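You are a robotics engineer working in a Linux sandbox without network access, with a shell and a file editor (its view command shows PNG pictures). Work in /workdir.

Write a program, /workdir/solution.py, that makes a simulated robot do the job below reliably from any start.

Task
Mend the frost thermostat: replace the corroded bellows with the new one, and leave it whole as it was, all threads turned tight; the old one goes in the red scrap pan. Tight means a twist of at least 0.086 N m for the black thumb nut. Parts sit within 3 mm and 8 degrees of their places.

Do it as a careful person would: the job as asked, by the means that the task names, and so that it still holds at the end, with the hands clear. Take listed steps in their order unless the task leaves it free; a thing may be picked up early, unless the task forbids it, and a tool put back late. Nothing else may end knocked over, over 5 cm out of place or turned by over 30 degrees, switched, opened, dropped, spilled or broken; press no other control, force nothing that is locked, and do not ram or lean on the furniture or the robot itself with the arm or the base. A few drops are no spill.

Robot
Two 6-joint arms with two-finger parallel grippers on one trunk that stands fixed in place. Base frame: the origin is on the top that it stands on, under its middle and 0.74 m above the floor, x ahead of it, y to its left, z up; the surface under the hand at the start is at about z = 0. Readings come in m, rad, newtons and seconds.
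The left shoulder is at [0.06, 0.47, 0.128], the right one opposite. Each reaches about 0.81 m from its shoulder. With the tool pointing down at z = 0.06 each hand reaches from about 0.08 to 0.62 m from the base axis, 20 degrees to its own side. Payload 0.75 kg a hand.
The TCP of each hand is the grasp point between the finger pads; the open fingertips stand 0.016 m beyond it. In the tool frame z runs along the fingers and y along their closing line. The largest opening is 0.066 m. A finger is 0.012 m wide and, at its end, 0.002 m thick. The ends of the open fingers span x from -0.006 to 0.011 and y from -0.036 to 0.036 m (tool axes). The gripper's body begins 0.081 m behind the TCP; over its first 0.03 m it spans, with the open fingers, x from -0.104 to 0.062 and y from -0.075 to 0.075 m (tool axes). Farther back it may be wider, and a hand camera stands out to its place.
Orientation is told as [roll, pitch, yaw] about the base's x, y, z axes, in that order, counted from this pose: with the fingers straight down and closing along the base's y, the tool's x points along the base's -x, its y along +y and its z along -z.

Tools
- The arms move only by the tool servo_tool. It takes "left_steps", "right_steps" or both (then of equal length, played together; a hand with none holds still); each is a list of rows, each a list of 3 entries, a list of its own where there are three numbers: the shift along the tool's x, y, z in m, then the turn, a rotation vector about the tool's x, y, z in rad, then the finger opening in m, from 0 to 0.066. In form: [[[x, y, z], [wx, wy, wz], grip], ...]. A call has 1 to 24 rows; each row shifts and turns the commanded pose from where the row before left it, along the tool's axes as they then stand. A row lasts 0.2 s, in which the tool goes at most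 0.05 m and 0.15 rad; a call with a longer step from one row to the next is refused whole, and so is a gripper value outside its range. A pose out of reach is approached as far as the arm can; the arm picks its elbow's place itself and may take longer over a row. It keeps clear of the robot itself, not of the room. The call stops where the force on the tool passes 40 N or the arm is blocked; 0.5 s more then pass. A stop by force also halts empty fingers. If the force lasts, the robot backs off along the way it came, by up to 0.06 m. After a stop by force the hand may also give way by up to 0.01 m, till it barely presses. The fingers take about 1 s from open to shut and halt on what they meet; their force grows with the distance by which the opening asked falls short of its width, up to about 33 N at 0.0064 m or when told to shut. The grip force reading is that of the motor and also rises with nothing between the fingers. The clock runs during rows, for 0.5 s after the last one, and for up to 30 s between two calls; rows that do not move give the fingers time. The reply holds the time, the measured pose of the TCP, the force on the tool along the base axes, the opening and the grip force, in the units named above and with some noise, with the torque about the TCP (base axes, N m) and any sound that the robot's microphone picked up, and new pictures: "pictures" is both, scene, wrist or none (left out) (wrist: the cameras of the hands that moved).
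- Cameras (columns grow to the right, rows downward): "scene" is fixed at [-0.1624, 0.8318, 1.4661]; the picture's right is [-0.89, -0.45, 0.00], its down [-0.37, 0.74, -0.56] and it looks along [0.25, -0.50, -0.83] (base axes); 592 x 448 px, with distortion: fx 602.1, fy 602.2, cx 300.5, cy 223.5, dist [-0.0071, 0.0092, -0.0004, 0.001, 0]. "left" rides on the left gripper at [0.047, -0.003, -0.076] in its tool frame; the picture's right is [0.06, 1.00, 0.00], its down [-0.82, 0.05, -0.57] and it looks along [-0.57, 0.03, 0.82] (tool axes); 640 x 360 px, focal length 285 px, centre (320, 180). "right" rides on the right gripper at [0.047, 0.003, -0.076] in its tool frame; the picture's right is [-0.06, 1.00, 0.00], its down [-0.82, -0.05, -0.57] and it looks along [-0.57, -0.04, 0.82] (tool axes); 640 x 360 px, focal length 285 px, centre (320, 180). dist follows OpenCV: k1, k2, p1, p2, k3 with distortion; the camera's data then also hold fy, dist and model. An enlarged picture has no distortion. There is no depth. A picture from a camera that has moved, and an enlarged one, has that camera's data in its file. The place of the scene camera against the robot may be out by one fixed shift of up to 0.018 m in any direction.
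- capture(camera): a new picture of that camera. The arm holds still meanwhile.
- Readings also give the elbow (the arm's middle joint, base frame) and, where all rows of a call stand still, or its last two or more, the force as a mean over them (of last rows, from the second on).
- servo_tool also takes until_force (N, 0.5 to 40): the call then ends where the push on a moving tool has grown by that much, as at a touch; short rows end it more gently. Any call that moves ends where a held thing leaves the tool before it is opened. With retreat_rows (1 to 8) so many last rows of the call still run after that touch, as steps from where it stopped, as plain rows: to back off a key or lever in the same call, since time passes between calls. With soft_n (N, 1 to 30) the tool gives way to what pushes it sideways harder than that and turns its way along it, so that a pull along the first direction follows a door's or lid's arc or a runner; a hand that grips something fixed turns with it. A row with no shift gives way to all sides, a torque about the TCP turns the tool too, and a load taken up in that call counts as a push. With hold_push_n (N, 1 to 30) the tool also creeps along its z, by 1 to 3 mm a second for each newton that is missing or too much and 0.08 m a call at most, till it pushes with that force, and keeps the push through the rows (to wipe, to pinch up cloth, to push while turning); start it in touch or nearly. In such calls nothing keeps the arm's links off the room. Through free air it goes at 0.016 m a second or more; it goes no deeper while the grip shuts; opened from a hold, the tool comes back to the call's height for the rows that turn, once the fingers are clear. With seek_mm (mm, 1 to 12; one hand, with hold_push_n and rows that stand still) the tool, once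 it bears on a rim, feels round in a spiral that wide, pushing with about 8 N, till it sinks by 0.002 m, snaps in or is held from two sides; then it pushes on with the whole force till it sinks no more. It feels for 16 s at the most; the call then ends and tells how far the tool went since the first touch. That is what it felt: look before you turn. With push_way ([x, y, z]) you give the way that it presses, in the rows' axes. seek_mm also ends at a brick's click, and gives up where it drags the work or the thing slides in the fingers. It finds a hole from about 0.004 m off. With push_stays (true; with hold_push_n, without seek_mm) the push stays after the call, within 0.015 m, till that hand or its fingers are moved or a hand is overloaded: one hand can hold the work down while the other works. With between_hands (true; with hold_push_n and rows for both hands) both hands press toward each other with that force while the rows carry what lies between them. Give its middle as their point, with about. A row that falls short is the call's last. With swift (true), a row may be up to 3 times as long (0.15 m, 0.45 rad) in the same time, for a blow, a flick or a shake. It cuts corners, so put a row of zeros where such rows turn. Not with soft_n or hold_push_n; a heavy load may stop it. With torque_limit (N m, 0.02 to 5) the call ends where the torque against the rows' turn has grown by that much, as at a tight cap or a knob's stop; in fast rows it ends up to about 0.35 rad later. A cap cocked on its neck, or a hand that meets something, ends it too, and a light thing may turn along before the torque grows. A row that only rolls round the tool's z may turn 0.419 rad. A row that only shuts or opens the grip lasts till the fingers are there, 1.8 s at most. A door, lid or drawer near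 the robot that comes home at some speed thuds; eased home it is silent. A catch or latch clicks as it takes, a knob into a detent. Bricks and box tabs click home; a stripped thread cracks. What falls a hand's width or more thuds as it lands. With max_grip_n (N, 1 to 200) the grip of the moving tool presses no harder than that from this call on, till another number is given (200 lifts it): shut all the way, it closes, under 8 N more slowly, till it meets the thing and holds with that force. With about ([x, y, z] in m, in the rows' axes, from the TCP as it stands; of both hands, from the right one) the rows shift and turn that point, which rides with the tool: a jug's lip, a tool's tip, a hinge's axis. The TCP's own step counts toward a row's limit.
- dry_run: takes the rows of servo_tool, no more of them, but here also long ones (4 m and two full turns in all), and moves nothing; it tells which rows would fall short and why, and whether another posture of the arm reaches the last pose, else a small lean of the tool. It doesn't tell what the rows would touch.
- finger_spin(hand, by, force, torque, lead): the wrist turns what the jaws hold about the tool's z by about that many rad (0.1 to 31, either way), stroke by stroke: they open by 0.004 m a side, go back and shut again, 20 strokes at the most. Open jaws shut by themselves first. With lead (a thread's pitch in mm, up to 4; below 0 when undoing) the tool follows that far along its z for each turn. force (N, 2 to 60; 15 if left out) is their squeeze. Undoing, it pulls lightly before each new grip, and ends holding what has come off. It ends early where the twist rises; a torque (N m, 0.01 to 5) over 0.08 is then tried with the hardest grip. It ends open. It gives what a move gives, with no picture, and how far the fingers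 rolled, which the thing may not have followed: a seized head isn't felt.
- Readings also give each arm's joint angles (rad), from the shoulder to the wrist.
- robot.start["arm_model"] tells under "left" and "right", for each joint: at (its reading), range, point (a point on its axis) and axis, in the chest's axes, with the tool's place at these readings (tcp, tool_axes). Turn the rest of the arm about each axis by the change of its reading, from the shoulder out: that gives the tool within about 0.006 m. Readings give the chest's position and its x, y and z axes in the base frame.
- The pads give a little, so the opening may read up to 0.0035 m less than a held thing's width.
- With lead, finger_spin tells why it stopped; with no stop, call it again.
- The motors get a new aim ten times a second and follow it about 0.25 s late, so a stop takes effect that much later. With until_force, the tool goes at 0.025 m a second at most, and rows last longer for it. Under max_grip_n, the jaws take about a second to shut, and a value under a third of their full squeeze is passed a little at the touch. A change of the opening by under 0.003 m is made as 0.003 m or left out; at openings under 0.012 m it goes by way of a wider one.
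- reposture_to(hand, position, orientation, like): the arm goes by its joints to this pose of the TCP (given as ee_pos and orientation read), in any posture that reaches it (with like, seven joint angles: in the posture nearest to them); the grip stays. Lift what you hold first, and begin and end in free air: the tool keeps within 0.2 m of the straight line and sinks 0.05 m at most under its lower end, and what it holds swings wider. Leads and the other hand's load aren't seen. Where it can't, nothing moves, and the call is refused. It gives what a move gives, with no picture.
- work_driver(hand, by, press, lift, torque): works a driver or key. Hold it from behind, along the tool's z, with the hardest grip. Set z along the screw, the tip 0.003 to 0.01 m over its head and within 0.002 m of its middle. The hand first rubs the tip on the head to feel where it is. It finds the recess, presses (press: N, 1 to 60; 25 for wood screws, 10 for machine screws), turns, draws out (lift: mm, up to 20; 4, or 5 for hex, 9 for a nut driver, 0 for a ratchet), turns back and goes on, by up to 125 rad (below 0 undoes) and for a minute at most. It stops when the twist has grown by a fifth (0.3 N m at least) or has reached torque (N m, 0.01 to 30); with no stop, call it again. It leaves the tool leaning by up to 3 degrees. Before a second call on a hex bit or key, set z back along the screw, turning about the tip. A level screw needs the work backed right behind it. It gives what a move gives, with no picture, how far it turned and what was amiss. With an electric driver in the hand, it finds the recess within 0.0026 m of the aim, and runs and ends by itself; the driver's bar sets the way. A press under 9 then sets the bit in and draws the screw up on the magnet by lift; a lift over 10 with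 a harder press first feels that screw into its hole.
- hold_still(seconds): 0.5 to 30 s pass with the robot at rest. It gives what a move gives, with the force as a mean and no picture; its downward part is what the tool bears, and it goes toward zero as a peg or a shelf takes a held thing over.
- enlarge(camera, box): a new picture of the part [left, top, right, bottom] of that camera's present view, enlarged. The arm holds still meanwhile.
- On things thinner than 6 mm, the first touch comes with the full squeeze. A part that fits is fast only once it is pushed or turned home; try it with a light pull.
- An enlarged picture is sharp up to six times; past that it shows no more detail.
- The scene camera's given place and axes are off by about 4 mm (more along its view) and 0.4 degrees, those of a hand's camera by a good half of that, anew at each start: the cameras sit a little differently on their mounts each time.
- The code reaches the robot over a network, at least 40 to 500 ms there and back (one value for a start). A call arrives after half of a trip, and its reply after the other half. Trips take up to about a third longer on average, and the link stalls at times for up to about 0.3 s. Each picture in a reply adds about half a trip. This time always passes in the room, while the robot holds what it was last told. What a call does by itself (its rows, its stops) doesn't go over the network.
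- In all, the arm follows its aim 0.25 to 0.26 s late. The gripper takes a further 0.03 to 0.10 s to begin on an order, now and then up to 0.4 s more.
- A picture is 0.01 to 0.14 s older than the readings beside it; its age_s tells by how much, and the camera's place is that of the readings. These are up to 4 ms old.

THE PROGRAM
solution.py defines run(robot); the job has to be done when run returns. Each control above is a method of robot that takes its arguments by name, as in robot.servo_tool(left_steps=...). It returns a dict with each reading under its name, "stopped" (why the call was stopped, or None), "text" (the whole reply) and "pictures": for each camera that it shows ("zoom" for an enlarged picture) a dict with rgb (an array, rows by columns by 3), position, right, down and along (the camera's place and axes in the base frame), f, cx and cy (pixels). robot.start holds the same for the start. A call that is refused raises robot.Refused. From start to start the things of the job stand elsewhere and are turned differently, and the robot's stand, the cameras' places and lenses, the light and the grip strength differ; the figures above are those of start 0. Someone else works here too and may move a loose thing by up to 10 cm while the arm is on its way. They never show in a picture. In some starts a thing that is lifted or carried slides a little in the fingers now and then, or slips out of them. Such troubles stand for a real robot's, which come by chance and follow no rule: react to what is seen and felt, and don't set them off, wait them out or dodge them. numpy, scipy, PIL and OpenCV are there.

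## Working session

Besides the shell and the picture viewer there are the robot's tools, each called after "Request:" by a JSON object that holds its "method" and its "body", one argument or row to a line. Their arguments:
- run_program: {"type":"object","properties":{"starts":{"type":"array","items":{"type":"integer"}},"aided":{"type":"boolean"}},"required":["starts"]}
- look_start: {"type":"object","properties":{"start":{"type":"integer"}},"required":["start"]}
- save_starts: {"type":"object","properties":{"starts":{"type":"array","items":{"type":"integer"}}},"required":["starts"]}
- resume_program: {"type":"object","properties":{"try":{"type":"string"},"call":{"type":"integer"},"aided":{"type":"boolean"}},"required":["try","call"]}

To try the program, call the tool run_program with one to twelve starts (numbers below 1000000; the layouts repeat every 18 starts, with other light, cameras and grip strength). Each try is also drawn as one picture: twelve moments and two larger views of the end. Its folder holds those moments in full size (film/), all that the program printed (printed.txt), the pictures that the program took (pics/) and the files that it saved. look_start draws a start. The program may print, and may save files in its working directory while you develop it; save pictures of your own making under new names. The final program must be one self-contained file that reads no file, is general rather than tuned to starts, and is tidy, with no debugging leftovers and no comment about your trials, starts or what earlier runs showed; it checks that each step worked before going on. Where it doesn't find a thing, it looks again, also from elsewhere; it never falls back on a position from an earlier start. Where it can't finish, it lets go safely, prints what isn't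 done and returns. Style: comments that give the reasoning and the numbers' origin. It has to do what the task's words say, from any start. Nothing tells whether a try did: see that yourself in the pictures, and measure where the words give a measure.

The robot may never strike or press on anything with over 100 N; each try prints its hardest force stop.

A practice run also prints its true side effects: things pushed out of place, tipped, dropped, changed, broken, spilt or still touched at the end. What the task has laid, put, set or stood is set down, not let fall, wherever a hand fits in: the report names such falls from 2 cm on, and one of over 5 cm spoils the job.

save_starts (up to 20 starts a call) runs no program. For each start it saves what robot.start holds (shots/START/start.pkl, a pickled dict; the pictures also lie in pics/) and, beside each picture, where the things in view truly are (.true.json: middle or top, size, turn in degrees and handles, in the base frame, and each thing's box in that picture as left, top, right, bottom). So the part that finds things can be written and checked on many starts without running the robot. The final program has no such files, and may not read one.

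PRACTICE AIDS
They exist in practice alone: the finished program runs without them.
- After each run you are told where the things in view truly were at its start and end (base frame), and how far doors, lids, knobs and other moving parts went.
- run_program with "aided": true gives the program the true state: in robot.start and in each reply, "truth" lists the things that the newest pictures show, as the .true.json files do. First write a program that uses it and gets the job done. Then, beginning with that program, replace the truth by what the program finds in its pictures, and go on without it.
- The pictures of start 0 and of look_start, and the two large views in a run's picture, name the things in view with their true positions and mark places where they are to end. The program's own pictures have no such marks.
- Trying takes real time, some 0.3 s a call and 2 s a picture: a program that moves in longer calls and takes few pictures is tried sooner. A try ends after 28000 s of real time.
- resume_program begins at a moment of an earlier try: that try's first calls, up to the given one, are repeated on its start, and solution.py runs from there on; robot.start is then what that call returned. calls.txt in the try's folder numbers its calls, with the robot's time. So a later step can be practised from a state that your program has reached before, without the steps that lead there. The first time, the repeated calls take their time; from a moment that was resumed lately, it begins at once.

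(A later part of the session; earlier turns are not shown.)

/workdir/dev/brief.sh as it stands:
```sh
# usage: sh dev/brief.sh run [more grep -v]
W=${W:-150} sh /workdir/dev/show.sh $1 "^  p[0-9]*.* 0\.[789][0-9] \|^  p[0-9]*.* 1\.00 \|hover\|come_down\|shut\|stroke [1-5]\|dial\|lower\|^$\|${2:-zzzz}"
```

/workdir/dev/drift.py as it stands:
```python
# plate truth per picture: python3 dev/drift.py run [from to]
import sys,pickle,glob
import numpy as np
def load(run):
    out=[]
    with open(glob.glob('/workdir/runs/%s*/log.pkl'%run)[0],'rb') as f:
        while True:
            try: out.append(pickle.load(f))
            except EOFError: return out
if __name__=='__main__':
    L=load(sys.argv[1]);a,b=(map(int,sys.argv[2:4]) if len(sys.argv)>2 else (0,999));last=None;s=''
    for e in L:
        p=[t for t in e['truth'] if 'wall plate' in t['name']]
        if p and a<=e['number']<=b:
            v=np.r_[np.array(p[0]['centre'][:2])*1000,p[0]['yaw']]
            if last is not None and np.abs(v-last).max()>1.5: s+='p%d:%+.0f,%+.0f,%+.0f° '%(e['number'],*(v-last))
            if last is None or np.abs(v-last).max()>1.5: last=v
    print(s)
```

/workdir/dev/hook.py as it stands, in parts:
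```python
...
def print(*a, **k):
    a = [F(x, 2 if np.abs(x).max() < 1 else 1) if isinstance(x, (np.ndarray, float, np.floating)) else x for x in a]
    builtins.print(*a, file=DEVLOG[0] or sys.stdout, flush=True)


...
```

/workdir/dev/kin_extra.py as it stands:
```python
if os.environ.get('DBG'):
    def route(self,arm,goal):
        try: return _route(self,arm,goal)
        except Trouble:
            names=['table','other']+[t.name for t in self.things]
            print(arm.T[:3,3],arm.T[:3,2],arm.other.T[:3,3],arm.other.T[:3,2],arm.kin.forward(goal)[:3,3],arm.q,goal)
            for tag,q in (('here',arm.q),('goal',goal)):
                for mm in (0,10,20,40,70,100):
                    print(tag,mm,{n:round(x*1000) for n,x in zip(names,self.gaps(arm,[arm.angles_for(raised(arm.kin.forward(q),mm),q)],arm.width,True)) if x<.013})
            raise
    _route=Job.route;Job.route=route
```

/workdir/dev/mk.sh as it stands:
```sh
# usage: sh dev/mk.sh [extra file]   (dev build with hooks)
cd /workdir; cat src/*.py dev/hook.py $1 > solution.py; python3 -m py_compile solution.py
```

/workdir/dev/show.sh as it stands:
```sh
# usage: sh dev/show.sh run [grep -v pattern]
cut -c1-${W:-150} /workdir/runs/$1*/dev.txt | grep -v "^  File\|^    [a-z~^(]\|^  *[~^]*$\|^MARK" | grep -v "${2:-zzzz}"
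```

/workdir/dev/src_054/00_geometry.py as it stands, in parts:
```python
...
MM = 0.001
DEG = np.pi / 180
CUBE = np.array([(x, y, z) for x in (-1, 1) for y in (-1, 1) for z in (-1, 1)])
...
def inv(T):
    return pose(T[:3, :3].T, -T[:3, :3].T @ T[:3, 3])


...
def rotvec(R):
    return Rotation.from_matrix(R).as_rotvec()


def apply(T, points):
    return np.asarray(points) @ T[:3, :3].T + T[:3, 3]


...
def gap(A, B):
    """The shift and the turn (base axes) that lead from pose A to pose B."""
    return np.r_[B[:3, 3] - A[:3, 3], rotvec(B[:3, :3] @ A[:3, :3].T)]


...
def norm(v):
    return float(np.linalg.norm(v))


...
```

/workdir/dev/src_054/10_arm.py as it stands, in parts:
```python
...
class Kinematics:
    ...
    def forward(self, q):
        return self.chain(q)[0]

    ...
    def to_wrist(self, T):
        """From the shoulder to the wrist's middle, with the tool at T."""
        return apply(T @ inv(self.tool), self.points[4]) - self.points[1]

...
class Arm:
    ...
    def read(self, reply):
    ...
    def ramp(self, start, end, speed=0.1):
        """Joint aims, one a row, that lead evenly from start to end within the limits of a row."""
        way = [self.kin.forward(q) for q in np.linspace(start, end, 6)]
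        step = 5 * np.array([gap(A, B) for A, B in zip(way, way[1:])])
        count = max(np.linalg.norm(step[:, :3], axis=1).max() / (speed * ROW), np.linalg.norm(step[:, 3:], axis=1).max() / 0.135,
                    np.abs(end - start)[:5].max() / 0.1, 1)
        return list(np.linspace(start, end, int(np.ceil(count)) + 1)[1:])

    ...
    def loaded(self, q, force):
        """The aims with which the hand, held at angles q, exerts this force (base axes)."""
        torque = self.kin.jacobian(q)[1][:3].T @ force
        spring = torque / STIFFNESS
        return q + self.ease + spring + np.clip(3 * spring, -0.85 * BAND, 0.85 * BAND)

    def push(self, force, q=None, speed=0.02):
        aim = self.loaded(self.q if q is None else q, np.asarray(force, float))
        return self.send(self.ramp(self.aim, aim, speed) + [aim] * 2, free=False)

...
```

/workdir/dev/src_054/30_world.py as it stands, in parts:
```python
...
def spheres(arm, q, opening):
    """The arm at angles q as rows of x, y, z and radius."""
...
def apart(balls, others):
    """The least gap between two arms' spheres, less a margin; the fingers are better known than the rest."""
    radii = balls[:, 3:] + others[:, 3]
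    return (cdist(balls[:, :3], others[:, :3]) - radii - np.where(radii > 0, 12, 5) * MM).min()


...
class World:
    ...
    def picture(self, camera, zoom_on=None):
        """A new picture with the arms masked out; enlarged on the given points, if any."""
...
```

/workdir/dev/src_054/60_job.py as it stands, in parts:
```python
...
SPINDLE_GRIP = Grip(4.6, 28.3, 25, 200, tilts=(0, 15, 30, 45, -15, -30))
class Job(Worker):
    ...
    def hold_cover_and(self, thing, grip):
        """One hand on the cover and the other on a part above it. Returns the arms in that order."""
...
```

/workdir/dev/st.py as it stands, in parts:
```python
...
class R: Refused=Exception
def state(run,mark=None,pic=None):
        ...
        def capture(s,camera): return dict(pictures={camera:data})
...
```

```bash
cd /workdir && W=170 sh dev/brief.sh 054_start101 | head -120; ls runs/054_start101 runs/054_start101/film; cat dev/hook.py
```

```text
STEP 0 find the things real 0
STEP 1 see them from close by real 25
STEP 2 take off the knob real 84
   [41] servo_tool None | heard: pop
   pull 6 -0.2,1.7,-7.6 3.6,-5.0,17.4 2.3 0.03 0.06
   DROP knob at 361.1,-149.2,90.5 on plate 37.2,79.2,90.5
   [46] servo_tool None | heard: thud
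   truth [('plate', [302, -75, 25], -116.0, 0), ('bellows', [255, 163, 15], -92.0, 0), ('bridge', [298, -83, 51], -116.0, 0), ('cover', [302, -75, 34], -116.0, 0), ('knob
   TROUBLE something has slipped from the right hand
STEP 3 take off the cover real 255
   pull 6 -3.7,7.0,1.5 3.3,4.7,15.7 -0.00 0.06 0.00
   pull 10 -2.6,6.4,0.1 0.8,3.1,10.4 0.01 0.06 0.00
   pull 14 -4.7,6.2,0.1 -0.5,2.1,10.4 0.03 0.06 0.00
   pull 18 -3.7,6.4,0.6 -0.3,2.3,12.1 0.02 0.06 0.00
   pull 22 -2.2,5.0,0.4 0.4,1.3,13.7 -0.07 0.06 0.00
   pull 26 -3.1,2.2,1.5 0.7,2.5,12.1 -0.07 0.06 0.00
   pull 30 -2.0,2.7,0.5 0.3,1.9,13.8 -0.07 0.06 0.00
   [90] servo_tool stopped in row 17 (left hand): the force on the tool passed its limit at 40 N (the readings are from after the stop); the commanded pose is now the mea
   TROUBLE the cover does not come off
   pull 6 -1.5,0.7,2.4 1.7,1.9,11.4 -0.02 0.06 0.00
   pull 10 -0.6,1.6,3.1 0.3,1.8,11.3 -0.02 0.06 0.00
   pull 14 -0.5,1.2,2.8 0.9,2.5,11.8 -0.02 0.06 0.00
   pull 18 -0.5,1.3,4.0 0.9,1.9,11.4 -0.02 0.06 0.00
   pull 22 -0.4,-0.1,3.2 0.6,2.6,12.1 -0.03 0.06 0.00
   pull 26 -1.2,0.8,3.0 1.5,1.7,11.3 -0.03 0.06 0.00
   pull 30 0.1,1.0,3.2 0.5,2.5,12.2 -0.01 0.06 0.00
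   [129] servo_tool stopped in row 20 (left hand): the force on the tool passed its limit at 43 N (the readings are from after the stop); the commanded pose is now the me
   TROUBLE the cover does not come off
   pull 6 -1.7,1.1,-0.5 -1.2,1.7,8.3 -0.07 0.06 0.00
   pull 10 -1.2,1.8,0.5 0.8,3.5,8.6 -0.05 0.06 0.00
   pull 14 -1.0,1.9,0.4 -0.2,2.7,8.9 -0.06 0.06 0.00
   pull 18 -1.0,0.9,0.5 0.1,3.0,8.2 -0.05 0.06 0.00
   pull 22 -0.50,0.90,-0.70 0.6,1.6,9.5 -0.05 0.06 0.00
   pull 26 -0.90,-0.60,0.00 0.2,3.2,8.7 -0.05 0.06 0.00
   pull 30 -1.4,-0.1,0.4 -0.4,2.3,8.7 -0.05 0.06 0.00
   [184] servo_tool stopped in row 20 (left hand): the force on the tool passed its limit at 40 N (the readings are from after the stop); the commanded pose is now the me
   TROUBLE the cover does not come off
   [203] reposture_to None | stops so far: 3, the hardest at 43 N
   pull 6 -1.0,2.0,2.1 0.5,1.2,10.2 -0.11 0.06 0.00
   pull 10 -1.1,1.7,3.4 0.6,0.6,9.5 -0.10 0.06 0.00
   pull 14 -1.0,1.5,2.4 0.2,0.7,9.8 -0.10 0.06 0.00
   pull 18 -1.2,1.3,3.4 1.0,0.7,9.5 -0.09 0.06 0.00
   pull 22 -1.8,1.9,2.7 -0.2,0.2,10.0 0.00 0.06 0.00
   pull 26 0.5,1.4,2.8 0.6,0.1,9.6 0.00 0.06 0.00
   pull 30 -0.6,1.2,3.6 0.8,-0.6,9.9 0.03 0.06 0.00
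   [241] servo_tool stopped in row 19 (left hand): the force on the tool passed its limit at 40 N (the readings are from after the stop); the commanded pose is now the me
   TROUBLE the cover does not come off
   pull 6 -1.6,2.4,0.7 -0.4,-1.2,6.9 0.18 0.06 0.00
   pull 10 -1.7,2.0,-0.9 -0.5,0.3,7.9 0.18 0.06 0.00
   pull 14 -1.9,2.0,-0.5 -0.4,-1.1,7.8 0.18 0.06 0.00
   pull 18 -0.8,2.4,-0.2 -0.5,-0.5,9.0 0.20 0.06 0.00
   pull 22 -1.7,1.2,0.1 0.9,0.8,8.8 0.20 0.06 0.00
   pull 26 -0.9,1.4,-0.1 -0.3,-0.1,9.0 0.30 0.06 0.00
   pull 30 -1.2,0.3,0.3 0.7,0.3,8.6 0.31 0.06 0.00
   [292] servo_tool stopped in row 18 (left hand): the force on the tool passed its limit at 40 N (the readings are from after the stop); the commanded pose is now the me
   TROUBLE the cover does not come off
   TROUBLE the thermostat is not where it was
   [335] reposture_to None | stops so far: 5, the hardest at 43 N
   pull 6 -0.8,1.4,-0.8 0.0,0.5,9.3 -0.01 0.06 0.00
   pull 10 -0.5,1.2,-0.3 -0.3,1.0,8.8 0.01 0.06 0.00
   pull 14 -1.4,1.7,-0.2 0.3,0.9,7.4 0.20 0.06 0.00
   pull 18 -0.9,1.6,-1.2 -0.2,0.0,7.3 0.30 0.06 0.00
   pull 22 -1.0,1.4,0.0 0.1,0.1,8.0 0.28 0.06 0.00
   pull 26 0.0,1.2,-0.2 -0.2,0.0,6.9 0.29 0.06 0.00
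   pull 30 -0.5,0.8,1.2 0.0,-0.1,6.9 0.19 0.06 0.00
   [377] servo_tool stopped in row 18 (left hand): the force on the tool passed its limit at 40 N (the readings are from after the stop); the commanded pose is now the me
   TROUBLE the cover does not come off
   [396] reposture_to None | stops so far: 6, the hardest at 43 N
   pull 6 -4.0,5.9,3.1 -1.3,-2.8,7.7 0.11 0.06 0.00
   pull 10 -2.9,4.1,1.8 -1.0,-2.9,8.5 0.02 0.06 0.00
   pull 14 -2.7,5.4,1.4 -1.1,-2.9,9.1 0.02 0.06 0.00
   pull 18 -3.1,3.3,1.9 -0.5,-2.5,7.9 0.02 0.06 0.00
   pull 22 -2.3,3.3,2.9 -0.9,-1.7,9.0 0.01 0.06 0.00
   pull 26 -1.8,2.9,2.7 -1.1,-1.3,9.5 0.01 0.06 0.00
   pull 30 -1.1,2.8,2.3 -1.0,-2.3,9.8 0.04 0.06 0.00
   [433] servo_tool stopped in row 21 (left hand): the force on the tool passed its limit at 44 N (the readings are from after the stop); the commanded pose is now the me
   TROUBLE the cover does not come off
Traceback (most recent call last):
<run_path>.Trouble: the cover does not come off
END calls 434 pictures 74 real 2040
runs/054_start101:
calls.txt
dev.txt
film
film.png
log.pkl
pics
printed.txt
solution.py
start.pkl
state_0.pkl
state_1.pkl
state_2.pkl
state_3.pkl
v_001_scene.jpg
v_002_left.jpg
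v_003_right.jpg
v_004_left.jpg
v_005_left.jpg
v_006_left.jpg
v_007_right.jpg
v_008_right.jpg
v_009_right.jpg
v_010_left.jpg
v_011_left.jpg
v_012_left.jpg
v_013_left.jpg
v_014_right.jpg
v_015_right.jpg
v_016_left.jpg
v_017_right.jpg
v_018_right.jpg
v_019_left.jpg
v_020_right.jpg
v_021_right.jpg
v_022_left.jpg
v_023_left.jpg
v_024_right.jpg
v_025_right.jpg
v_026_right.jpg
v_027_left.jpg
v_028_left.jpg
v_029_right.jpg
v_030_left.jpg
v_031_left.jpg
v_032_right.jpg
v_033_right.jpg
v_034_right.jpg
v_035_left.jpg
v_036_left.jpg
v_037_right.jpg
v_038_left.jpg
v_039_left.jpg
v_040_left.jpg
v_041_left.jpg
v_042_right.jpg
v_043_right.jpg
v_044_right.jpg
v_045_right.jpg
v_046_left.jpg
v_047_left.jpg
v_048_right.jpg
v_049_left.jpg
v_050_right.jpg
v_051_right.jpg
v_052_right.jpg
v_053_right.jpg
v_054_left.jpg
v_055_left.jpg
v_056_right.jpg
v_057_left.jpg
v_058_right.jpg
v_059_left.jpg
v_060_left.jpg
v_061_right.jpg
v_062_right.jpg
v_063_left.jpg
v_064_right.jpg
v_065_right.jpg
v_066_right.jpg
v_067_right.jpg
v_068_left.jpg
v_069_left.jpg
v_070_right.jpg
v_071_left.jpg
v_072_left.jpg
v_073_left.jpg
v_074_right.jpg

runs/054_start101/film:
00_0s.png
01_45s.png
02_77s.png
03_112s.png
04_149s.png
05_209s.png
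06_262s.png
07_363s.png
08_449s.png
09_618s.png
10_726s.png
11_806s.png


# ================================================================ DEV HOOKS
import pickle, time, sys, traceback
np.set_printoptions(precision=2, suppress=True, linewidth=200)
import builtins
DEVLOG = [None]


def print(*a, **k):
    a = [F(x, 2 if np.abs(x).max() < 1 else 1) if isinstance(x, (np.ndarray, float, np.floating)) else x for x in a]
    builtins.print(*a, file=DEVLOG[0] or sys.stdout, flush=True)


def F(v, n=1):
    return ",".join("%.*f" % (n, x) for x in np.ravel(v))


TRUE_NAMES = {"thermostat": "thermostat wall plate", "cover": "vented cover", "knob": "temperature knob", "bridge": "switch bridge"}


class Spy:
    def __init__(self, robot):
        self.robot, self.start, self.Refused, self.n, self.truth, self.t = robot, robot.start, robot.Refused, 0, [], 0

    def __getattr__(self, name):
        def call(**kw):
            r = getattr(self.robot, name)(**kw)
            self.n += 1; self.reply = r
            self.t = r.get("t", self.t)
            if r.get("truth"): self.truth = r["truth"]
            if r.get("pictures"): self.last = r
            if r.get("stopped") or "heard" in r["text"] or name in ("reposture_to", "finger_spin") or "seek_mm" in kw:
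                print("   [%d]" % self.n, name, r.get("stopped"), "|", " | ".join(l for l in r["text"].split("\n") if not l.startswith(("left", "right", "chest", "t:")))[:400])
            return r
        return call


def state_of(job):
    for arm in job.arms: arm.hold_of = next((i for i, t in enumerate(job.all_things) if t.grip is arm.hold), -1) if arm.hold else None
    ix = lambda n: None if n is None else job.nodes.index(n)
    return dict(P=job.P.copy(), nodes=[{k: getattr(n, k) for k in ("aim", "ease", "ease_doubt", "offset", "opening", "told_opening", "seen_at", "q", "width", "hold_of")} if n in job.arms
                                       else (ix(n.parent), n.local) for n in job.nodes], turns=[job.turns_up[n] for n in job.nuts],
                more=dict(origin=job.origin, bench=job.bench, dial=dict(job.dial.__dict__), snapped=[ix(n) for n in job.snapped], lost=[ix(n) for n in job.lost]))


def restore(job, d):
    job.P = d["P"].copy(); job.turns_up = dict(zip(job.nuts, d.get("turns", (0, 0))))
    for n, s in zip(job.nodes, d["nodes"]):
        if n in job.arms:
            n.__dict__.update(s); i = s.get("hold_of"); n.told_opening = s.get("told_opening", n.opening)
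            n.hold = None if i is None else SPINDLE_GRIP if i < 0 else job.all_things[i].grip
        else: n.parent, n.local = None if s[0] is None else job.nodes[s[0]], s[1]
    m = d.get("more")
    if m:
        job.origin, job.bench = m["origin"], m["bench"]; job.dial.__dict__.update(m["dial"])
        job.snapped, job.lost = [job.nodes[i] for i in m["snapped"]], [job.nodes[i] for i in m["lost"]]
    else: job.origin = job.bench = job.plate.local


def mark(job, name):
    print("MARK", name, "call", job.robot.n, "t", job.robot.t)
    pickle.dump(dict(state_of(job), call=job.robot.n), open("state_%s.pkl" % name, "wb"))


def true_of(job, thing):
    name = TRUE_NAMES.get(thing.name, thing.name)
    c = [t for t in job.robot.truth if "centre" in t and (t["name"].endswith(name) or name == "thumb nut" and "nut" in t["name"])]
    return min(c, key=lambda t: norm(np.array(t["centre"][:2]) - thing.T[:2, 3])) if c else None


def tl(job):
    print("   truth", [(t["name"].split()[-1], [round(c * 1000) for c in t["centre"]], t["yaw"], t.get("tilt")) for t in job.robot.truth if t["name"] not in ("leaflet", "scrap pan", "red scrap pan", "spares tray")])


_picture, _observe, _COUNT = World.picture, World.observe, [0]


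def picture_(self, camera, zoom_on=None):
    p = _picture(self, camera, zoom_on)
    _COUNT[0] += 1
    p.number = _COUNT[0]
    p.canvas = cv2.resize(p.rgb, None, fx=1.5, fy=1.5, interpolation=cv2.INTER_CUBIC)[..., ::-1].copy()
    cv2.drawContours(p.canvas, cv2.findContours(cv2.resize(p.hidden, None, fx=1.5, fy=1.5), cv2.RETR_LIST, cv2.CHAIN_APPROX_SIMPLE)[0], -1, (255, 128, 0), 1)
    p.path = "v_%03d_%s.jpg" % (p.number, camera.name)
    cv2.imwrite(p.path, p.canvas)
    data = dict(list(self.robot.last["pictures"].values())[0]); data["rgb"] = cv2.imencode(".png", data["rgb"])[1]
    with open("log.pkl", "ab") as f:
        pickle.dump(dict(number=p.number, call=self.robot.n, camera=camera.name, data=data, state=state_of(self), truth=self.robot.truth, zoom=zoom_on is not None), f)
    return p


def observe_(self, picture, group, need=0.6, unseen=0.3):
    before = inv(picture.camera.T) @ group[0].T
    picture.last = None
    shares = _observe(self, picture, group, need, unseen)
    if need < 1 and picture.last is not None:
        thing, ok = group[0], shares[-1] >= need
        t = true_of(self, thing)
        d = inv(before) @ inv(picture.camera.T) @ thing.T
        e = "" if t is None else "e %s %.0f" % (F((thing.T[:3, 3] - np.r_[t["centre"][:2], t["foot_top_z"][0]]) * 1000, 0), wrap(yaw_of(thing.T) - t["yaw"] * DEG) / DEG)
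        arm = picture.camera.parent
        if ok or need < 0.61:
            print("  p%d c%d %s %s%s %.2f n=%d d=%s %.1f %s" % (picture.number, self.robot.n, picture.camera.name[0], thing.name.split()[-1][:6], "" if ok else " FAIL", shares[-1], len(picture.last[1]),
                  F(d[:3, 3] * 1000), norm(rotvec(d[:3, :3])) / DEG, e))
            at = np.vstack([f[1] for f in picture.last[0]])
            for a, w in zip(at, picture.last[2]):
                cv2.circle(picture.canvas, tuple(int(v) for v in ((a + .5) * 1.5 - .5) * 16), 12, (0, 0, 255) if not ok else (255, 0, 255) if w > .45 else (0, 200, 255), -1, cv2.LINE_AA, 4)
            cv2.imwrite(picture.path, picture.canvas)
    return shares


World.picture, World.observe = picture_, observe_


def begin(robot, resume=None):
    spy = Spy(robot)
    if resume is None:
        return Job(spy)
    run_dir, name = resume
    d = pickle.load(open("/workdir/runs/%s/state_%s.pkl" % (run_dir, name), "rb"))
    spy.start = pickle.load(open("/workdir/runs/%s/start.pkl" % run_dir, "rb"))
    job = Job(spy)
    restore(job, d)
    spy.n = d["call"]
    r = spy.hold_still(seconds=0.5)
    for arm in job.arms: arm.read(r)
    return job


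def run(robot):
    DEVLOG[0] = open("dev.txt", "w")
    job = begin(robot, RESUME)
    pickle.dump(job.robot.start, open("start.pkl", "wb"))
    t0 = time.time()
    steps = job.steps()
    try:
        for i, (what, step) in enumerate(steps):
            if FIRST <= i < LAST:
                mark(job, str(i)); print("STEP", i, what, "real %.0f" % (time.time() - t0))
                job.attempt(step)
        mark(job, str(min(LAST, len(steps))))
        if LAST >= len(steps): job.attempt(job.stand_down)
        extra(job)
    except Exception:
        print(traceback.format_exc()); builtins.print("EXC", traceback.format_exc().strip().split("\n")[-1])
    print("END calls", job.robot.n, "pictures", _COUNT[0], "real %.0f" % (time.time() - t0))


RESUME, FIRST, LAST = None, 0, 99


def extra(job):
    pass
```

```bash
cd /workdir && sed -n 60,95p runs/054_start101/calls.txt | cut -c1-200; grep -n "STEP 3" -A40 runs/054_start101/dev.txt | cut -c1-170 | head -60
```

```text
60 140.5 s servo_tool
61 140.6 s capture
62 142.3 s servo_tool
63 143.9 s servo_tool
64 147.5 s servo_tool
65 149.0 s servo_tool
66 150.4 s servo_tool
67 155.0 s servo_tool
68 155.1 s capture
69 156.6 s servo_tool
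70 156.7 s capture
71 158.4 s servo_tool
72 161.0 s servo_tool
73 162.5 s servo_tool
74 164.1 s servo_tool
75 165.5 s servo_tool
76 167.9 s servo_tool
77 168.9 s servo_tool
78 169.9 s servo_tool
79 170.8 s servo_tool
80 171.8 s servo_tool
81 172.6 s servo_tool
82 173.6 s servo_tool
83 174.3 s servo_tool
84 175.7 s servo_tool
85 177.3 s servo_tool
86 178.5 s servo_tool
87 179.5 s servo_tool
88 180.7 s servo_tool
89 181.7 s servo_tool
90 185.6 s servo_tool
91 187.4 s servo_tool
92 189.4 s hold_still
93 191.0 s servo_tool
94 194.2 s servo_tool
95 197.8 s servo_tool
45:STEP 3 take off the cover real 255
46-  p19 c61 l thermo 0.94 n=156 d=-0.6,-1.1,-0.2 0.1 e 4,-4,-0 0
47-   hover -2.2,2.3,-4.3 0.51,0.35,0.11 0.1,-1.7,0.1,0.4,0.1,-0.0
48-   shut cover 0.0550
49-  p20 c68 r thermo 0.97 n=67 d=0.3,-0.2,-0.2 0.3 e 5,-4,-0 -0
50-   hover 0.1,3.5,8.3 1.0,-0.5,-0.0 0.4,-1.3,-0.5,0.5,-0.1,-0.2
51-  p21 c70 r thermo 0.97 n=53 d=-0.1,-0.0,0.0 0.0 e 5,-4,-0 -0
52-   hover 0.4,-2.9,-1.6 -0.21,0.18,-0.08 0.2,-1.3,-0.2,0.9,0.0,-0.5
53-   shut bridge 0.0044
54-   pull 6 -3.7,7.0,1.5 3.3,4.7,15.7 -0.00 0.06 0.00
55-   pull 10 -2.6,6.4,0.1 0.8,3.1,10.4 0.01 0.06 0.00
56-   pull 14 -4.7,6.2,0.1 -0.5,2.1,10.4 0.03 0.06 0.00
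57-   pull 18 -3.7,6.4,0.6 -0.3,2.3,12.1 0.02 0.06 0.00
58-   pull 22 -2.2,5.0,0.4 0.4,1.3,13.7 -0.07 0.06 0.00
59-   pull 26 -3.1,2.2,1.5 0.7,2.5,12.1 -0.07 0.06 0.00
60-   pull 30 -2.0,2.7,0.5 0.3,1.9,13.8 -0.07 0.06 0.00
61-   [90] servo_tool stopped in row 17 (left hand): the force on the tool passed its limit at 40 N (the readings are from after the stop); the commanded pose is now the 
62-   TROUBLE the cover does not come off
63-  p22 c99 l thermo 0.94 n=153 d=1.6,-1.1,0.0 0.2 e 4,-4,-0 -0
64-   hover -2.0,-0.9,-6.9 0.89,0.26,0.20 -0.11,-0.23,0.19,0.31,-0.25,-0.28
65-  p23 c101 l thermo 0.96 n=158 d=-0.1,0.1,-0.0 0.1 e 4,-4,-0 0
66-   hover 0.6,0.9,-3.9 0.81,0.14,0.30 -0.14,-0.10,0.15,0.17,-0.09,-0.11
67-   shut cover 0.0550
68-  p24 c108 r thermo 0.97 n=59 d=0.9,-0.3,-0.2 0.4 e 4,-4,-0 -0
69-   hover 0.1,3.1,0.7 0.19,-0.03,-0.70 0.17,0.07,-0.68,-0.36,-0.10,0.42
70-   shut bridge 0.0044
71-   pull 6 -1.5,0.7,2.4 1.7,1.9,11.4 -0.02 0.06 0.00
72-   pull 10 -0.6,1.6,3.1 0.3,1.8,11.3 -0.02 0.06 0.00
73-   pull 14 -0.5,1.2,2.8 0.9,2.5,11.8 -0.02 0.06 0.00
74-   pull 18 -0.5,1.3,4.0 0.9,1.9,11.4 -0.02 0.06 0.00
75-   pull 22 -0.4,-0.1,3.2 0.6,2.6,12.1 -0.03 0.06 0.00
76-   pull 26 -1.2,0.8,3.0 1.5,1.7,11.3 -0.03 0.06 0.00
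77-   pull 30 0.1,1.0,3.2 0.5,2.5,12.2 -0.01 0.06 0.00
78-   [129] servo_tool stopped in row 20 (left hand): the force on the tool passed its limit at 43 N (the readings are from after the stop); the commanded pose is now the
79-   TROUBLE the cover does not come off
80-  p25 c139 r thermo 0.97 n=119 d=0.2,-0.6,0.5 0.1 e 4,-3,-0 -0
81-  p26 c141 r knob 0.98 n=111 d=0.1,-0.1,0.4 0.1 e 4,-4,0 65
82-  p27 c144 l bellow 0.96 n=63 d=-0.2,0.3,1.1 0.0 e 3,-4,1 92
83-  p28 c146 l tray 0.95 n=243 d=0.7,1.3,0.3 0.4 e 2,-2,0 -180
84-  p29 c149 r pan 0.95 n=248 d=-2.2,0.2,0.3 0.2 e 3,-4,0 -0
85-  p30 c152 l thermo 0.94 n=159 d=0.6,0.4,-0.7 0.2 e 3,-4,-0 -0
```

View /workdir/runs/054_start101/film.png

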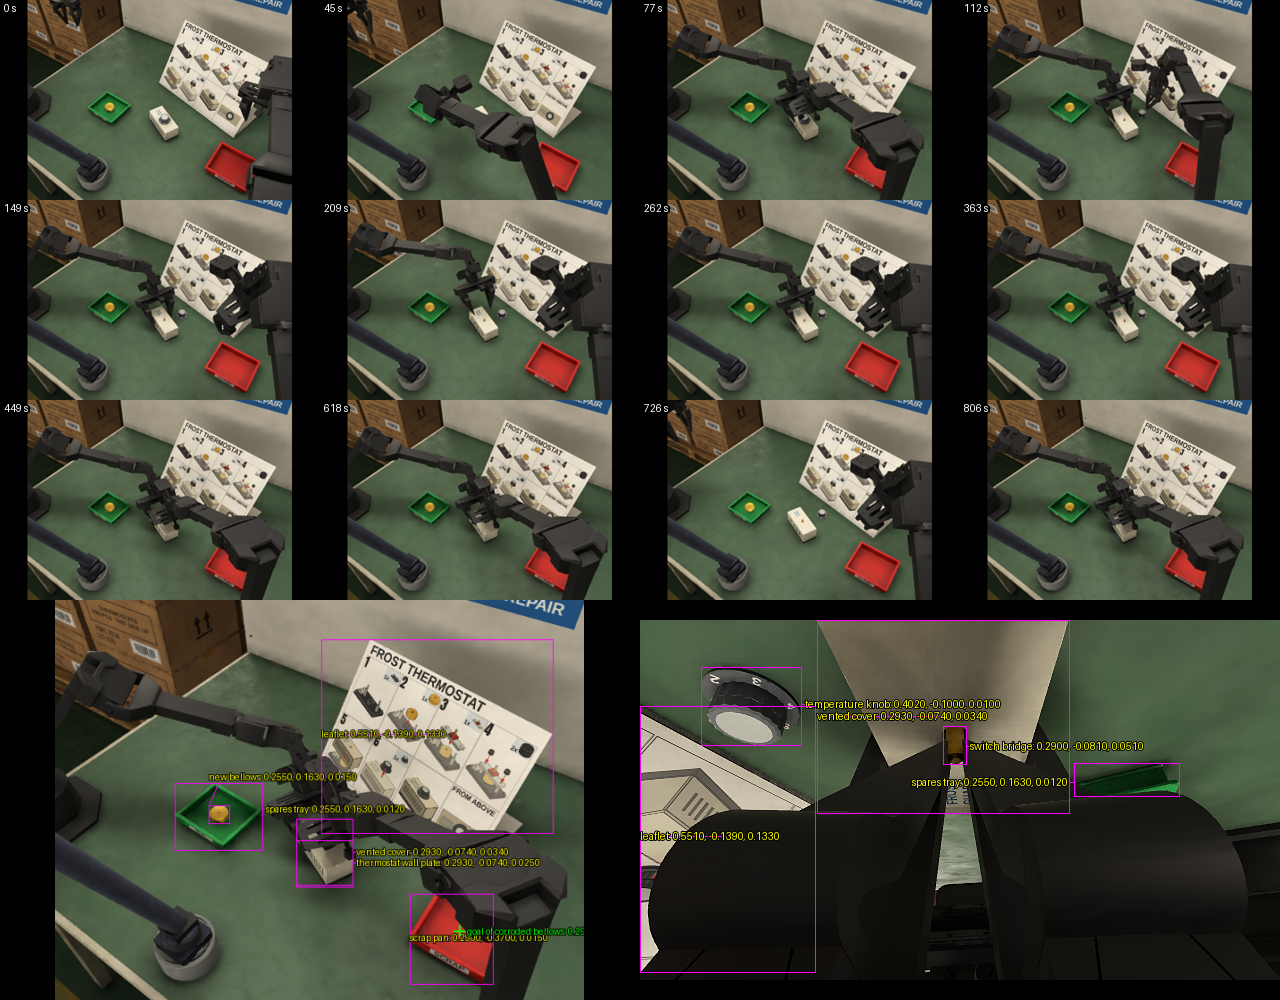

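```bash
cd /workdir && cat dev/st.py; cat > /tmp/a.py <<'E'
exec(open('/workdir/dev/st.py').read())
job,pic=state('054_start101',pic=21)
for arm in job.arms:
    print(arm.name, np.round(arm.q/DEG,1), norm(arm.kin.to_wrist(arm.T)), arm.T[:3,3], np.round(arm.kin.limits/DEG).tolist())
arm=job.arms[0]
for f in (0,6,10,14,18,22,26,30):
    a=arm.loaded(arm.q,np.array([0,0,f]))
    T=arm.kin.forward(a)
    print(f, np.round(a/DEG,1), "%.4f"%norm(arm.kin.to_wrist(T)), np.round(gap(arm.T,T)[:3]/MM,1), np.round(gap(arm.T,T)[3:]/DEG,1))
E
OMP_NUM_THREADS=1 python3 /tmp/a.py
```

```text
# offline: job = state(run, mark or picture number)
import pickle,sys,glob
sys.path.insert(0,'/workdir/dev')
exec(''.join(open(f).read() for f in sorted(glob.glob('/workdir/src/*.py'))))
exec(open('/workdir/dev/hook.py').read().split('_picture, _observe')[0])
from drift import load
class R: Refused=Exception
def state(run,mark=None,pic=None):
    d=glob.glob('/workdir/runs/%s*'%run)[0]
    r=R();r.start=pickle.load(open(d+'/start.pkl','rb'));job=Job(r)
    if pic is None: restore(job,pickle.load(open(d+'/state_%s.pkl'%mark,'rb')));return job
    e=[e for e in load(run) if e['number']==pic][0];restore(job,e['state'])
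    data=dict(e['data']);data['rgb']=cv2.imdecode(data['rgb'],1)
    class Cam:
        def capture(s,camera): return dict(pictures={camera:data})
        def enlarge(s,camera,box): return dict(pictures={'zoom':data})
    r.capture=Cam().capture;r.enlarge=Cam().enlarge;r.truth=e['truth']
    cam=job.scene if e['camera']=='scene' else [a.camera for a in job.arms if a.name==e['camera']][0]
    return job,job.picture(cam)
left 59.5,43.3,63.5,21.7,61.5,107.7 0.54 0.31,-0.07,0.05 [[-175.0, 175.0], [-104.0, 70.0], [2.0, 178.0], [-175.0, 175.0], [-105.0, 126.0], [-175.0, 175.0]]
right 56.5,5.7,112.4,7.6,32.9,-14.8 0.38 0.30,-0.09,0.11 [[-175.0, 175.0], [-104.0, 70.0], [2.0, 178.0], [-175.0, 175.0], [-105.0, 126.0], [-175.0, 175.0]]
0 59.7,41.6,63.4,22.0,61.6,107.6 0.5443 -14.3,1.3,2.0 3.6,-6.5,-6.4
6 59.7,39.8,62.6,23.2,61.1,107.6 0.5461 -13.1,-6.8,27.2 0.4,-7.2,-5.7
10 59.7,39.2,62.4,23.9,60.9,107.6 0.5465 -13.8,-9.3,35.6 -0.7,-7.1,-5.4
14 59.7,38.5,62.2,24.6,60.8,107.6 0.5469 -14.6,-11.8,44.0 -1.9,-7.1,-5.2
18 59.7,37.9,62.0,25.4,60.7,107.6 0.5474 -15.3,-14.2,52.6 -3.0,-7.0,-4.9
22 59.7,37.3,61.9,26.1,60.5,107.6 0.5478 -16.2,-16.4,61.1 -4.1,-6.9,-4.7
26 59.7,36.7,61.7,26.8,60.4,107.6 0.5482 -17.0,-18.5,69.8 -5.3,-6.8,-4.4
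30 59.7,36.1,61.5,27.5,60.3,107.6 0.5486 -17.9,-20.6,78.4 -6.4,-6.7,-4.2
```

```bash
cd /workdir && grep "MARK" runs/054_start101/dev.txt; grep -h "   pull" runs/05*/dev.txt | grep -v "pull \(14\|18\|22\|26\|30\)" | head -50; cat dev/r1.py dev/r2.py; cat > /tmp/x.py <<'E'

RESUME, FIRST, LAST = ("054_start101", "3"), 3, 3


def extra(job):
    arm, holder = job.hold_cover_and(job.bridge, SPINDLE_GRIP)
    angles, holder_angles = arm.q, holder.q
    print("angles", angles / DEG, holder_angles / DEG, "gap", apart(spheres(arm, arm.q, arm.width), spheres(holder, holder.q, holder.width)) / MM)

    def rows(a, aim):
        aims = [a.aim] + a.ramp(a.aim, aim, 0.02)
        poses = [a.kin.forward(x) for x in aims]
        return [[D[:3, 3].tolist(), rotvec(D[:3, :3]).tolist(), 0.0] for D in [inv(A) @ B for A, B in zip(poses, poses[1:])]][:24], aims

    for a, f in ((holder, -25), (arm, 25)):
        r, aims = rows(a, a.loaded(a.q, np.array([0, 0, f])))
        try:
            print("DRY", a.name, len(r), job.robot.dry_run(**{a.name + "_steps": r})["text"])
        except Exception as e:
            print("refused", e)
        print("  gaps", np.array([apart(spheres(a, x, a.width), spheres(a.other, a.other.q, a.other.width)) for x in aims]) / MM)
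    for force in (6, 10, 14):
        holder.push([0, 0, -min(force + 4, 25)], holder_angles)
        print("HOLD", force, job.robot.reply["text"])
        arm.push([0, 0, force], angles)
        print("PULL", force, job.robot.reply["text"])
        print("  gap aims", apart(spheres(arm, arm.aim, arm.width), spheres(holder, holder.aim, holder.width)) / MM)
    job.robot.capture(camera="scene")
    job.picture(job.scene, apply(job.plate.T, CUBE * 0.1))
E
sh dev/mk.sh /tmp/x.py
```

```text
MARK 0 call 0 t 0
MARK 1 call 5 t 10.0
MARK 2 call 25 t 57.2
MARK 3 call 58 t 129.9
   pull 6 -0.8,2.4,-18.2 1.6,5.5,14.7 0.06 0.03 0.05
   pull 10 -0.9,4.2,-11.7 1.1,1.9,21.2 5.3 0.03 0.05
   pull 6 -0.3,-4.5,-7.3 0.0,0.1,16.0 2.9 0.05 0.00
   pull 6 -0.6,1.1,-9.8 2.5,2.9,17.5 0.18 0.03 0.06
   pull 10 5.6,-16.9,-7.4 -1.5,1.6,24.0 0.39 0.03 0.06
   pull 6 -1.5,-2.3,-15.3 2.8,-8.4,15.5 4.1 0.06 0.00
   pull 6 0.3,-3.0,-15.4 -2.3,-0.7,14.3 -0.49 0.03 0.06
   pull 10 -1.9,0.6,-9.9 0.9,2.4,20.2 5.5 0.03 0.06
   pull 6 -2.5,-5.5,-13.0 0.1,-2.0,15.6 3.4 0.06 0.00
   pull 6 -0.4,2.6,-22.3 -1.1,2.3,11.9 0.08 0.03 0.06
   pull 10 -1.4,5.0,-11.4 0.0,3.7,20.3 5.5 0.03 0.06
   pull 6 -0.7,-1.8,-7.3 0.7,-5.6,15.5 2.4 0.06 0.00
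   pull 6 -5.1,12.0,-8.1 5.8,4.1,18.7 3.7 0.03 0.06
   pull 6 -2.0,-7.7,-9.7 2.3,-7.8,16.3 1.9 0.06 0.00
   pull 6 -3.1,4.0,-16.8 -3.4,-2.4,14.0 0.12 0.03 0.06
   pull 10 2.6,-4.1,-15.6 4.3,4.4,21.8 0.18 0.03 0.06
   pull 6 2.4,1.8,-6.8 -2.1,1.6,14.6 2.2 0.06 0.00
   pull 6 -0.2,1.7,-7.6 3.6,-5.0,17.4 2.3 0.03 0.06
   pull 6 -3.7,7.0,1.5 3.3,4.7,15.7 -0.00 0.06 0.00
   pull 10 -2.6,6.4,0.1 0.8,3.1,10.4 0.01 0.06 0.00
   pull 6 -1.5,0.7,2.4 1.7,1.9,11.4 -0.02 0.06 0.00
   pull 10 -0.6,1.6,3.1 0.3,1.8,11.3 -0.02 0.06 0.00
   pull 6 -1.7,1.1,-0.5 -1.2,1.7,8.3 -0.07 0.06 0.00
   pull 10 -1.2,1.8,0.5 0.8,3.5,8.6 -0.05 0.06 0.00
   pull 6 -1.0,2.0,2.1 0.5,1.2,10.2 -0.11 0.06 0.00
   pull 10 -1.1,1.7,3.4 0.6,0.6,9.5 -0.10 0.06 0.00
   pull 6 -1.6,2.4,0.7 -0.4,-1.2,6.9 0.18 0.06 0.00
   pull 10 -1.7,2.0,-0.9 -0.5,0.3,7.9 0.18 0.06 0.00
   pull 6 -0.8,1.4,-0.8 0.0,0.5,9.3 -0.01 0.06 0.00
   pull 10 -0.5,1.2,-0.3 -0.3,1.0,8.8 0.01 0.06 0.00
   pull 6 -4.0,5.9,3.1 -1.3,-2.8,7.7 0.11 0.06 0.00
   pull 10 -2.9,4.1,1.8 -1.0,-2.9,8.5 0.02 0.06 0.00
   pull 6 2.3,5.5,-11.9 1.4,-2.6,15.5 -0.16 0.03 0.06
   pull 10 -1.9,-5.1,-10.7 3.0,-3.4,20.8 5.5 0.03 0.06
   pull 6 -4.2,7.0,-11.1 2.3,2.6,15.1 3.8 0.06 0.00
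   pull 6 3.9,-11.0,-2.9 2.3,0.8,17.0 3.7 0.03 0.06
   pull 6 -4.6,-2.5,-12.9 2.0,-7.5,16.6 1.9 0.06 0.00
def extra(job):
    job.robot.capture(camera="scene"); tl(job)
DROP_STARTS = {101: (2, 3, 4, 6, 7), 104: (5, 8, 9, 10, 12, 13)}
```

Request:
{"method": "resume_program", "body": {
  "try": "054_start101",
  "call": 58,
  "aided": true
}}

```text
start 101: the program ran to its end; ended at 179 s after 30 calls; force stops 0; side effects: fr bridge is still touched; fr cover is still touched; picture: runs/055_start101/film.png
truly, at the start (base frame, m): thermostat wall plate middle [0.303, -0.076, 0.025], turned -116.0 degrees; new bellows middle [0.255, 0.163, 0.015], turned -92.0 degrees; vented cover middle [0.303, -0.076, 0.034], turned -116.0 degrees; temperature knob middle [0.299, -0.083, 0.067], turned -116.0 degrees; red scrap pan top [0.29, -0.37, 0.004], turned -90.0 degrees; scrap pan middle [0.29, -0.37, 0.015], turned -90.0 degrees; leaflet middle [0.551, -0.139, 0.133], turned -103.0 degrees; spares tray middle [0.255, 0.163, 0.012], turned -92.0 degrees
truly, at the end (base frame, m): thermostat wall plate middle [0.298, -0.075, 0.025], turned -116.0 degrees; new bellows middle [0.255, 0.163, 0.015], turned -92.0 degrees; switch bridge middle [0.295, -0.082, 0.05], turned -116.0 degrees; vented cover middle [0.298, -0.075, 0.038], turned -116.0 degrees; temperature knob middle [0.402, -0.1, 0.01], turned -65.0 degrees; red scrap pan top [0.29, -0.37, 0.004], turned -90.0 degrees; spares tray middle [0.255, 0.163, 0.012], turned -92.0 degrees; leaflet middle [0.551, -0.139, 0.133], turned -103.0 degrees; scrap pan middle [0.29, -0.37, 0.015], turned -90.0 degrees
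```

```bash
cd /workdir; cut -c1-330 runs/055_start101/dev.txt | grep -v "^chest\|elbow\|grip_force\|gripper_width\|orientation\|torque"
```

```text
MARK 3 call 59 t 131.7
  p1 c62 l thermo 0.96 n=155 d=-0.4,-1.3,-0.2 0.1 e 4,-4,-0 -0
   hover -1.8,2.5,-4.0 0.12,0.29,0.03 0.0,-1.9,0.6,0.7,-0.3,-0.5
   shut cover 0.0550
  p2 c71 r thermo 0.97 n=63 d=-0.3,-1.7,0.1 0.2 e 4,-5,-0 -0
   hover -1.4,3.6,7.3 0.87,-0.81,0.20 0.0,-1.4,-0.2,0.5,-0.1,-0.2
  p3 c73 r thermo 0.97 n=54 d=0.0,-0.1,-0.1 0.0 e 4,-6,-0 -0
   hover -0.47,0.37,-0.88 -0.05,0.03,0.15 -0.0,-1.3,-0.1,0.6,-0.1,-0.4
   shut bridge 0.0044
angles 59.5,42.6,65.0,21.6,60.4,107.5 56.2,8.1,115.0,10.1,28.4,-17.7 gap 10.7
DRY right 13 every row is in reach
  gaps 5.7,8.0,9.3,10.9,12.8,14.9,13.6,11.2,8.0,4.5,1.0,-2.4,-5.8,-9.1
DRY left 15 left hand would fall short: row 6, 7, 8, 9, 10, 11, 12, 13, 14, 15 (row 6: the arm would meet the other arm; short by 0.004 m and 0.017 rad; another posture of the arm reaches the last pose)
  gaps -5.3,-9.0,-12.7,-16.3,-20.0,-23.6,-27.2,-30.7,-34.2,-37.6,-40.8,-43.8,-46.3,-48.1,-48.7,-48.0
HOLD 6 t: 171.7
left_ee_pos: [0.2971, -0.0606, 0.0341]
left_contact_force: [2.6, -7.1, -0.2]
left_joint angles: [1.04, 0.744, 0.0, 1.134, 0.375, 1.054, 1.878]
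right_ee_pos: [0.2954, -0.0879, 0.0786]
right_contact_force: [-1.3, 0.0, 6.2]
right_joint angles: [0.983, 0.141, 0.0, 2.007, 0.168, 0.497, -0.305]
right hand out of reach, approached as far as the arm can: row 5 (row 5: the arm would meet the other arm; short by 0.003 m and 0.017 rad)
right joints allow a turn about the tool's z of: [3.316, -2.618]
PULL 6 t: 172.5
left_ee_pos: [0.297, -0.0607, 0.0341]
left_contact_force: [2.0, -3.2, -0.4]
left_joint angles: [1.04, 0.744, 0.0, 1.134, 0.375, 1.054, 1.878]
left hand out of reach, approached as far as the arm can: row 1 (row 1: the arm would meet the other arm; short by 0.003 m and 0.0 rad)
right_ee_pos: [0.2953, -0.0879, 0.0786]
right_contact_force: [-0.9, -0.9, 5.8]
right_joint angles: [0.983, 0.141, 0.0, 2.005, 0.169, 0.499, -0.307]
left joints allow a turn about the tool's z of: [2.094, -1.047]
  gap aims -31.4
HOLD 10 t: 173.9
left_ee_pos: [0.2969, -0.0607, 0.0341]
left_contact_force: [0.0, -1.7, -0.7]
left_mean force: [0.36, -2.62, -1.07]
left_joint angles: [1.042, 0.744, 0.0, 1.134, 0.375, 1.054, 1.88]
right_ee_pos: [0.2952, -0.0879, 0.0785]
right_contact_force: [2.7, 4.6, 11.7]
right_mean force: [2.67, 4.54, 10.86]
right_joint angles: [0.983, 0.141, 0.0, 2.005, 0.169, 0.499, -0.307]
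right joints allow a turn about the tool's z of: [3.316, -2.618]
PULL 10 t: 175.4
left_ee_pos: [0.2962, -0.0603, 0.0338]
left_contact_force: [2.5, -4.2, -4.3]
left_mean force: [0.59, -2.26, -5.34]
left_joint angles: [1.04, 0.744, 0.0, 1.134, 0.377, 1.059, 1.88]
right_ee_pos: [0.2944, -0.0876, 0.0785]
right_contact_force: [1.7, 5.8, 12.9]
right_mean force: [2.83, 5.45, 12.21]
right_joint angles: [0.984, 0.141, 0.0, 2.007, 0.171, 0.499, -0.309]
left joints allow a turn about the tool's z of: [2.094, -1.047]
  gap aims -41.8
HOLD 14 t: 176.8
left_ee_pos: [0.2961, -0.0605, 0.0336]
left_contact_force: [0.4, -3.8, -5.8]
left_mean force: [1.47, -4.82, -5.39]
left_joint angles: [1.04, 0.744, 0.0, 1.136, 0.379, 1.058, 1.878]
right_ee_pos: [0.2944, -0.0878, 0.0784]
right_contact_force: [1.9, 5.1, 12.0]
right_mean force: [2.29, 5.02, 12.51]
right_joint angles: [0.984, 0.141, 0.0, 2.007, 0.169, 0.499, -0.307]
right joints allow a turn about the tool's z of: [3.316, -2.618]
   [86] servo_tool None | heard: pop
PULL 14 t: 178.4
left_ee_pos: [0.2965, -0.0618, 0.0368]
left_contact_force: [-2.4, 4.0, -11.5]
left_mean force: [-1.52, 2.5, -11.67]
left_joint angles: [1.04, 0.74, 0.0, 1.134, 0.387, 1.058, 1.876]
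right_ee_pos: [0.2943, -0.0883, 0.078]
right_contact_force: [2.4, 3.3, 14.8]
right_mean force: [1.86, 3.33, 13.41]
right_joint angles: [0.984, 0.141, 0.0, 2.009, 0.168, 0.501, -0.307]
left joints allow a turn about the tool's z of: [4.887, -1.047]
heard: pop
  gap aims -43.9
END calls 88 pictures 4 real 139
```

```bash
cd /workdir && cat dev/kin.py dev/kall.sh; grep -l "out of reach" runs/*/dev.txt | head; grep -h "out of reach" runs/0[0-4]*/dev.txt runs/0[0-4]*/printed.txt | cut -c1-220 | head
```

```text
# kinematic dry run of the whole plan on the true layouts: python3 dev/kin.py 0 1 2 ...
import pickle,sys,os,time,traceback,glob
sys.path.insert(0,'/workdir/dev');from lay import layout
exec(''.join(open(f).read() for f in sorted(glob.glob('/workdir/src/*.py'))).replace(" print(\"  "," (lambda *a:0)(\"  "))
np.set_printoptions(precision=2,suppress=True,linewidth=200)
class R:
    Refused=Exception
def play(self,steps,end,**k):
    self.aim=end;self.q=end-SAG;self.calls=getattr(self,'calls',0)+1;self.time+=.5+.2*len(steps)
    if self.opening>0:self.width=self.opening
Arm.play=play;Arm.learn_ease=lambda *a:None
def stride(self,*t,**k):
    self.calls=getattr(self,'calls',0)+1;self.q=t[-1];self.aim=self.q+SAG
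    assert (np.abs(self.q-self.kin.limits.mean(1))<np.ptp(self.kin.limits,axis=1)/2).all(),self.q
    if self.opening>0:self.width=self.opening
Arm.stride=stride;Arm.push=lambda *a,**k:None
def shut_on(self,arm,thing,grip): arm.opening=0;arm.width=grip.width;arm.hold=grip
Job.shut_on=shut_on;Job.search=lambda *a,**k:True;Job.observe=lambda *a,**k:[1.0]
PIC={}
def look(self,arm,*a,**k):
    if arm.name not in PIC: PIC[arm.name]=Picture(self.robot.start["pictures"][arm.name])
    return PIC[arm.name]
Job.look=look
Job.pull_off=lambda self,arm,thing:self.take(arm,thing)
def comes_away(self,arm,nut):
    self.take(arm,nut);self.rise(arm,12);return True
Job.comes_away=comes_away
_twist=Job.twist
def twist(self,arm,nut,angle,press,**k):
    _twist(self,arm,nut,angle,press,**k);return angle>0 and self.turns_up[nut]<0
Job.twist=twist
def push(self,force,*a,**k):
    if force[2]<-10:self.heard+='heard: snap'
Arm.push=push
LOG=[]
def wrapm(name,fmt):
    f=getattr(Job,name)
    def g(self,*a,**k):
        r=f(self,*a,**k);LOG.append(fmt(self,r,*a));return r
    setattr(Job,name,g)
tilt=lambda T:np.arccos(np.clip(-T[2,2],-1,1))/DEG
wrapm('two_holds',lambda s,r,lo,up,g:'%s%s(%.0f) x%.0f t%.0f/%.0f'%(up.name[0],r[1].name[0].upper(),r[0],r[2][0,3]/MM,tilt(r[2]),tilt(r[3])) if r[1] else 'inf')
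wrapm('slide',lambda s,r,g:'SLIDE %s'%r)
wrapm('strokes',lambda s,r,*a:'n%s%.0f'%(r[0].name[0].upper(),(r[2]-r[1])/DEG))
wrapm('parking',lambda s,r,arm,th,near:'P%s%s%.0f'%(th.name[0],arm.name[0].upper(),norm(r[:2,3]-near)/MM))
wrapm('fetch',lambda s,r,th,g:'F%s%s t%.0f'%(th.name[0],r[0].name[0].upper(),tilt(r[0].T)))
exec(open('/workdir/dev/kin_extra.py').read())
for s in map(int,sys.argv[1:]):
    r=R();r.start=pickle.load(open(f'/workdir/shots/{s}/start.pkl','rb'));d=layout(s)
    if s%18!=10: d.update(layout(s%18+18))
    else: d['spares tray']=dict(centre=[-.006,.287],yaw=-57)
    job=Job(r);LOG.clear();t0=time.time()
    if 'new bellows' not in d: d['new bellows']=d.get('spares tray',dict(centre=[.2,-.25],yaw=0))
    if 'spares tray' not in d: d['spares tray']=d['new bellows']
    if 'scrap pan' not in d: d['scrap pan']=dict(centre=d['red scrap pan']['top'],yaw=d['red scrap pan']['yaw'])
    for th,n in ((job.plate,'vented cover'),(job.tray,'spares tray'),(job.pan,'scrap pan'),(job.leaflet,'leaflet'),(job.new,'new bellows')):
        if n in d: job.put(th,None,flat(*d[n]['centre'][:2],d[n]['yaw']*DEG)@shift(y=-30 if n=='leaflet' else 0,z=4 if th is job.new else 0),STANDING)
    for a in job.arms: a.stride(a.rest)
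    try:
        for what,step in job.steps()[1:]: step()
    except Exception as e:
        LOG.append('!! %s: %s'%(what,e if isinstance(e,Trouble) else ' / '.join(l.strip() for l in traceback.format_exc().split('\n')[-4:])))
    print(s,'%.0fs'%(time.time()-t0),' | '.join(LOG),flush=True)
cd /workdir; export OMP_NUM_THREADS=1; (python3 dev/kin.py 0 1 2 3 4 5 6 7 8 > /tmp/k0.txt 2>&1 &  python3 dev/kin.py 9 10 11 12 13 14 15 16 17 > /tmp/k1.txt 2>&1; wait); cat /tmp/k0.txt /tmp/k1.txt | sed "s/ | /|/g" | cut -c1-${W:-420}
runs/055_start101/dev.txt
```

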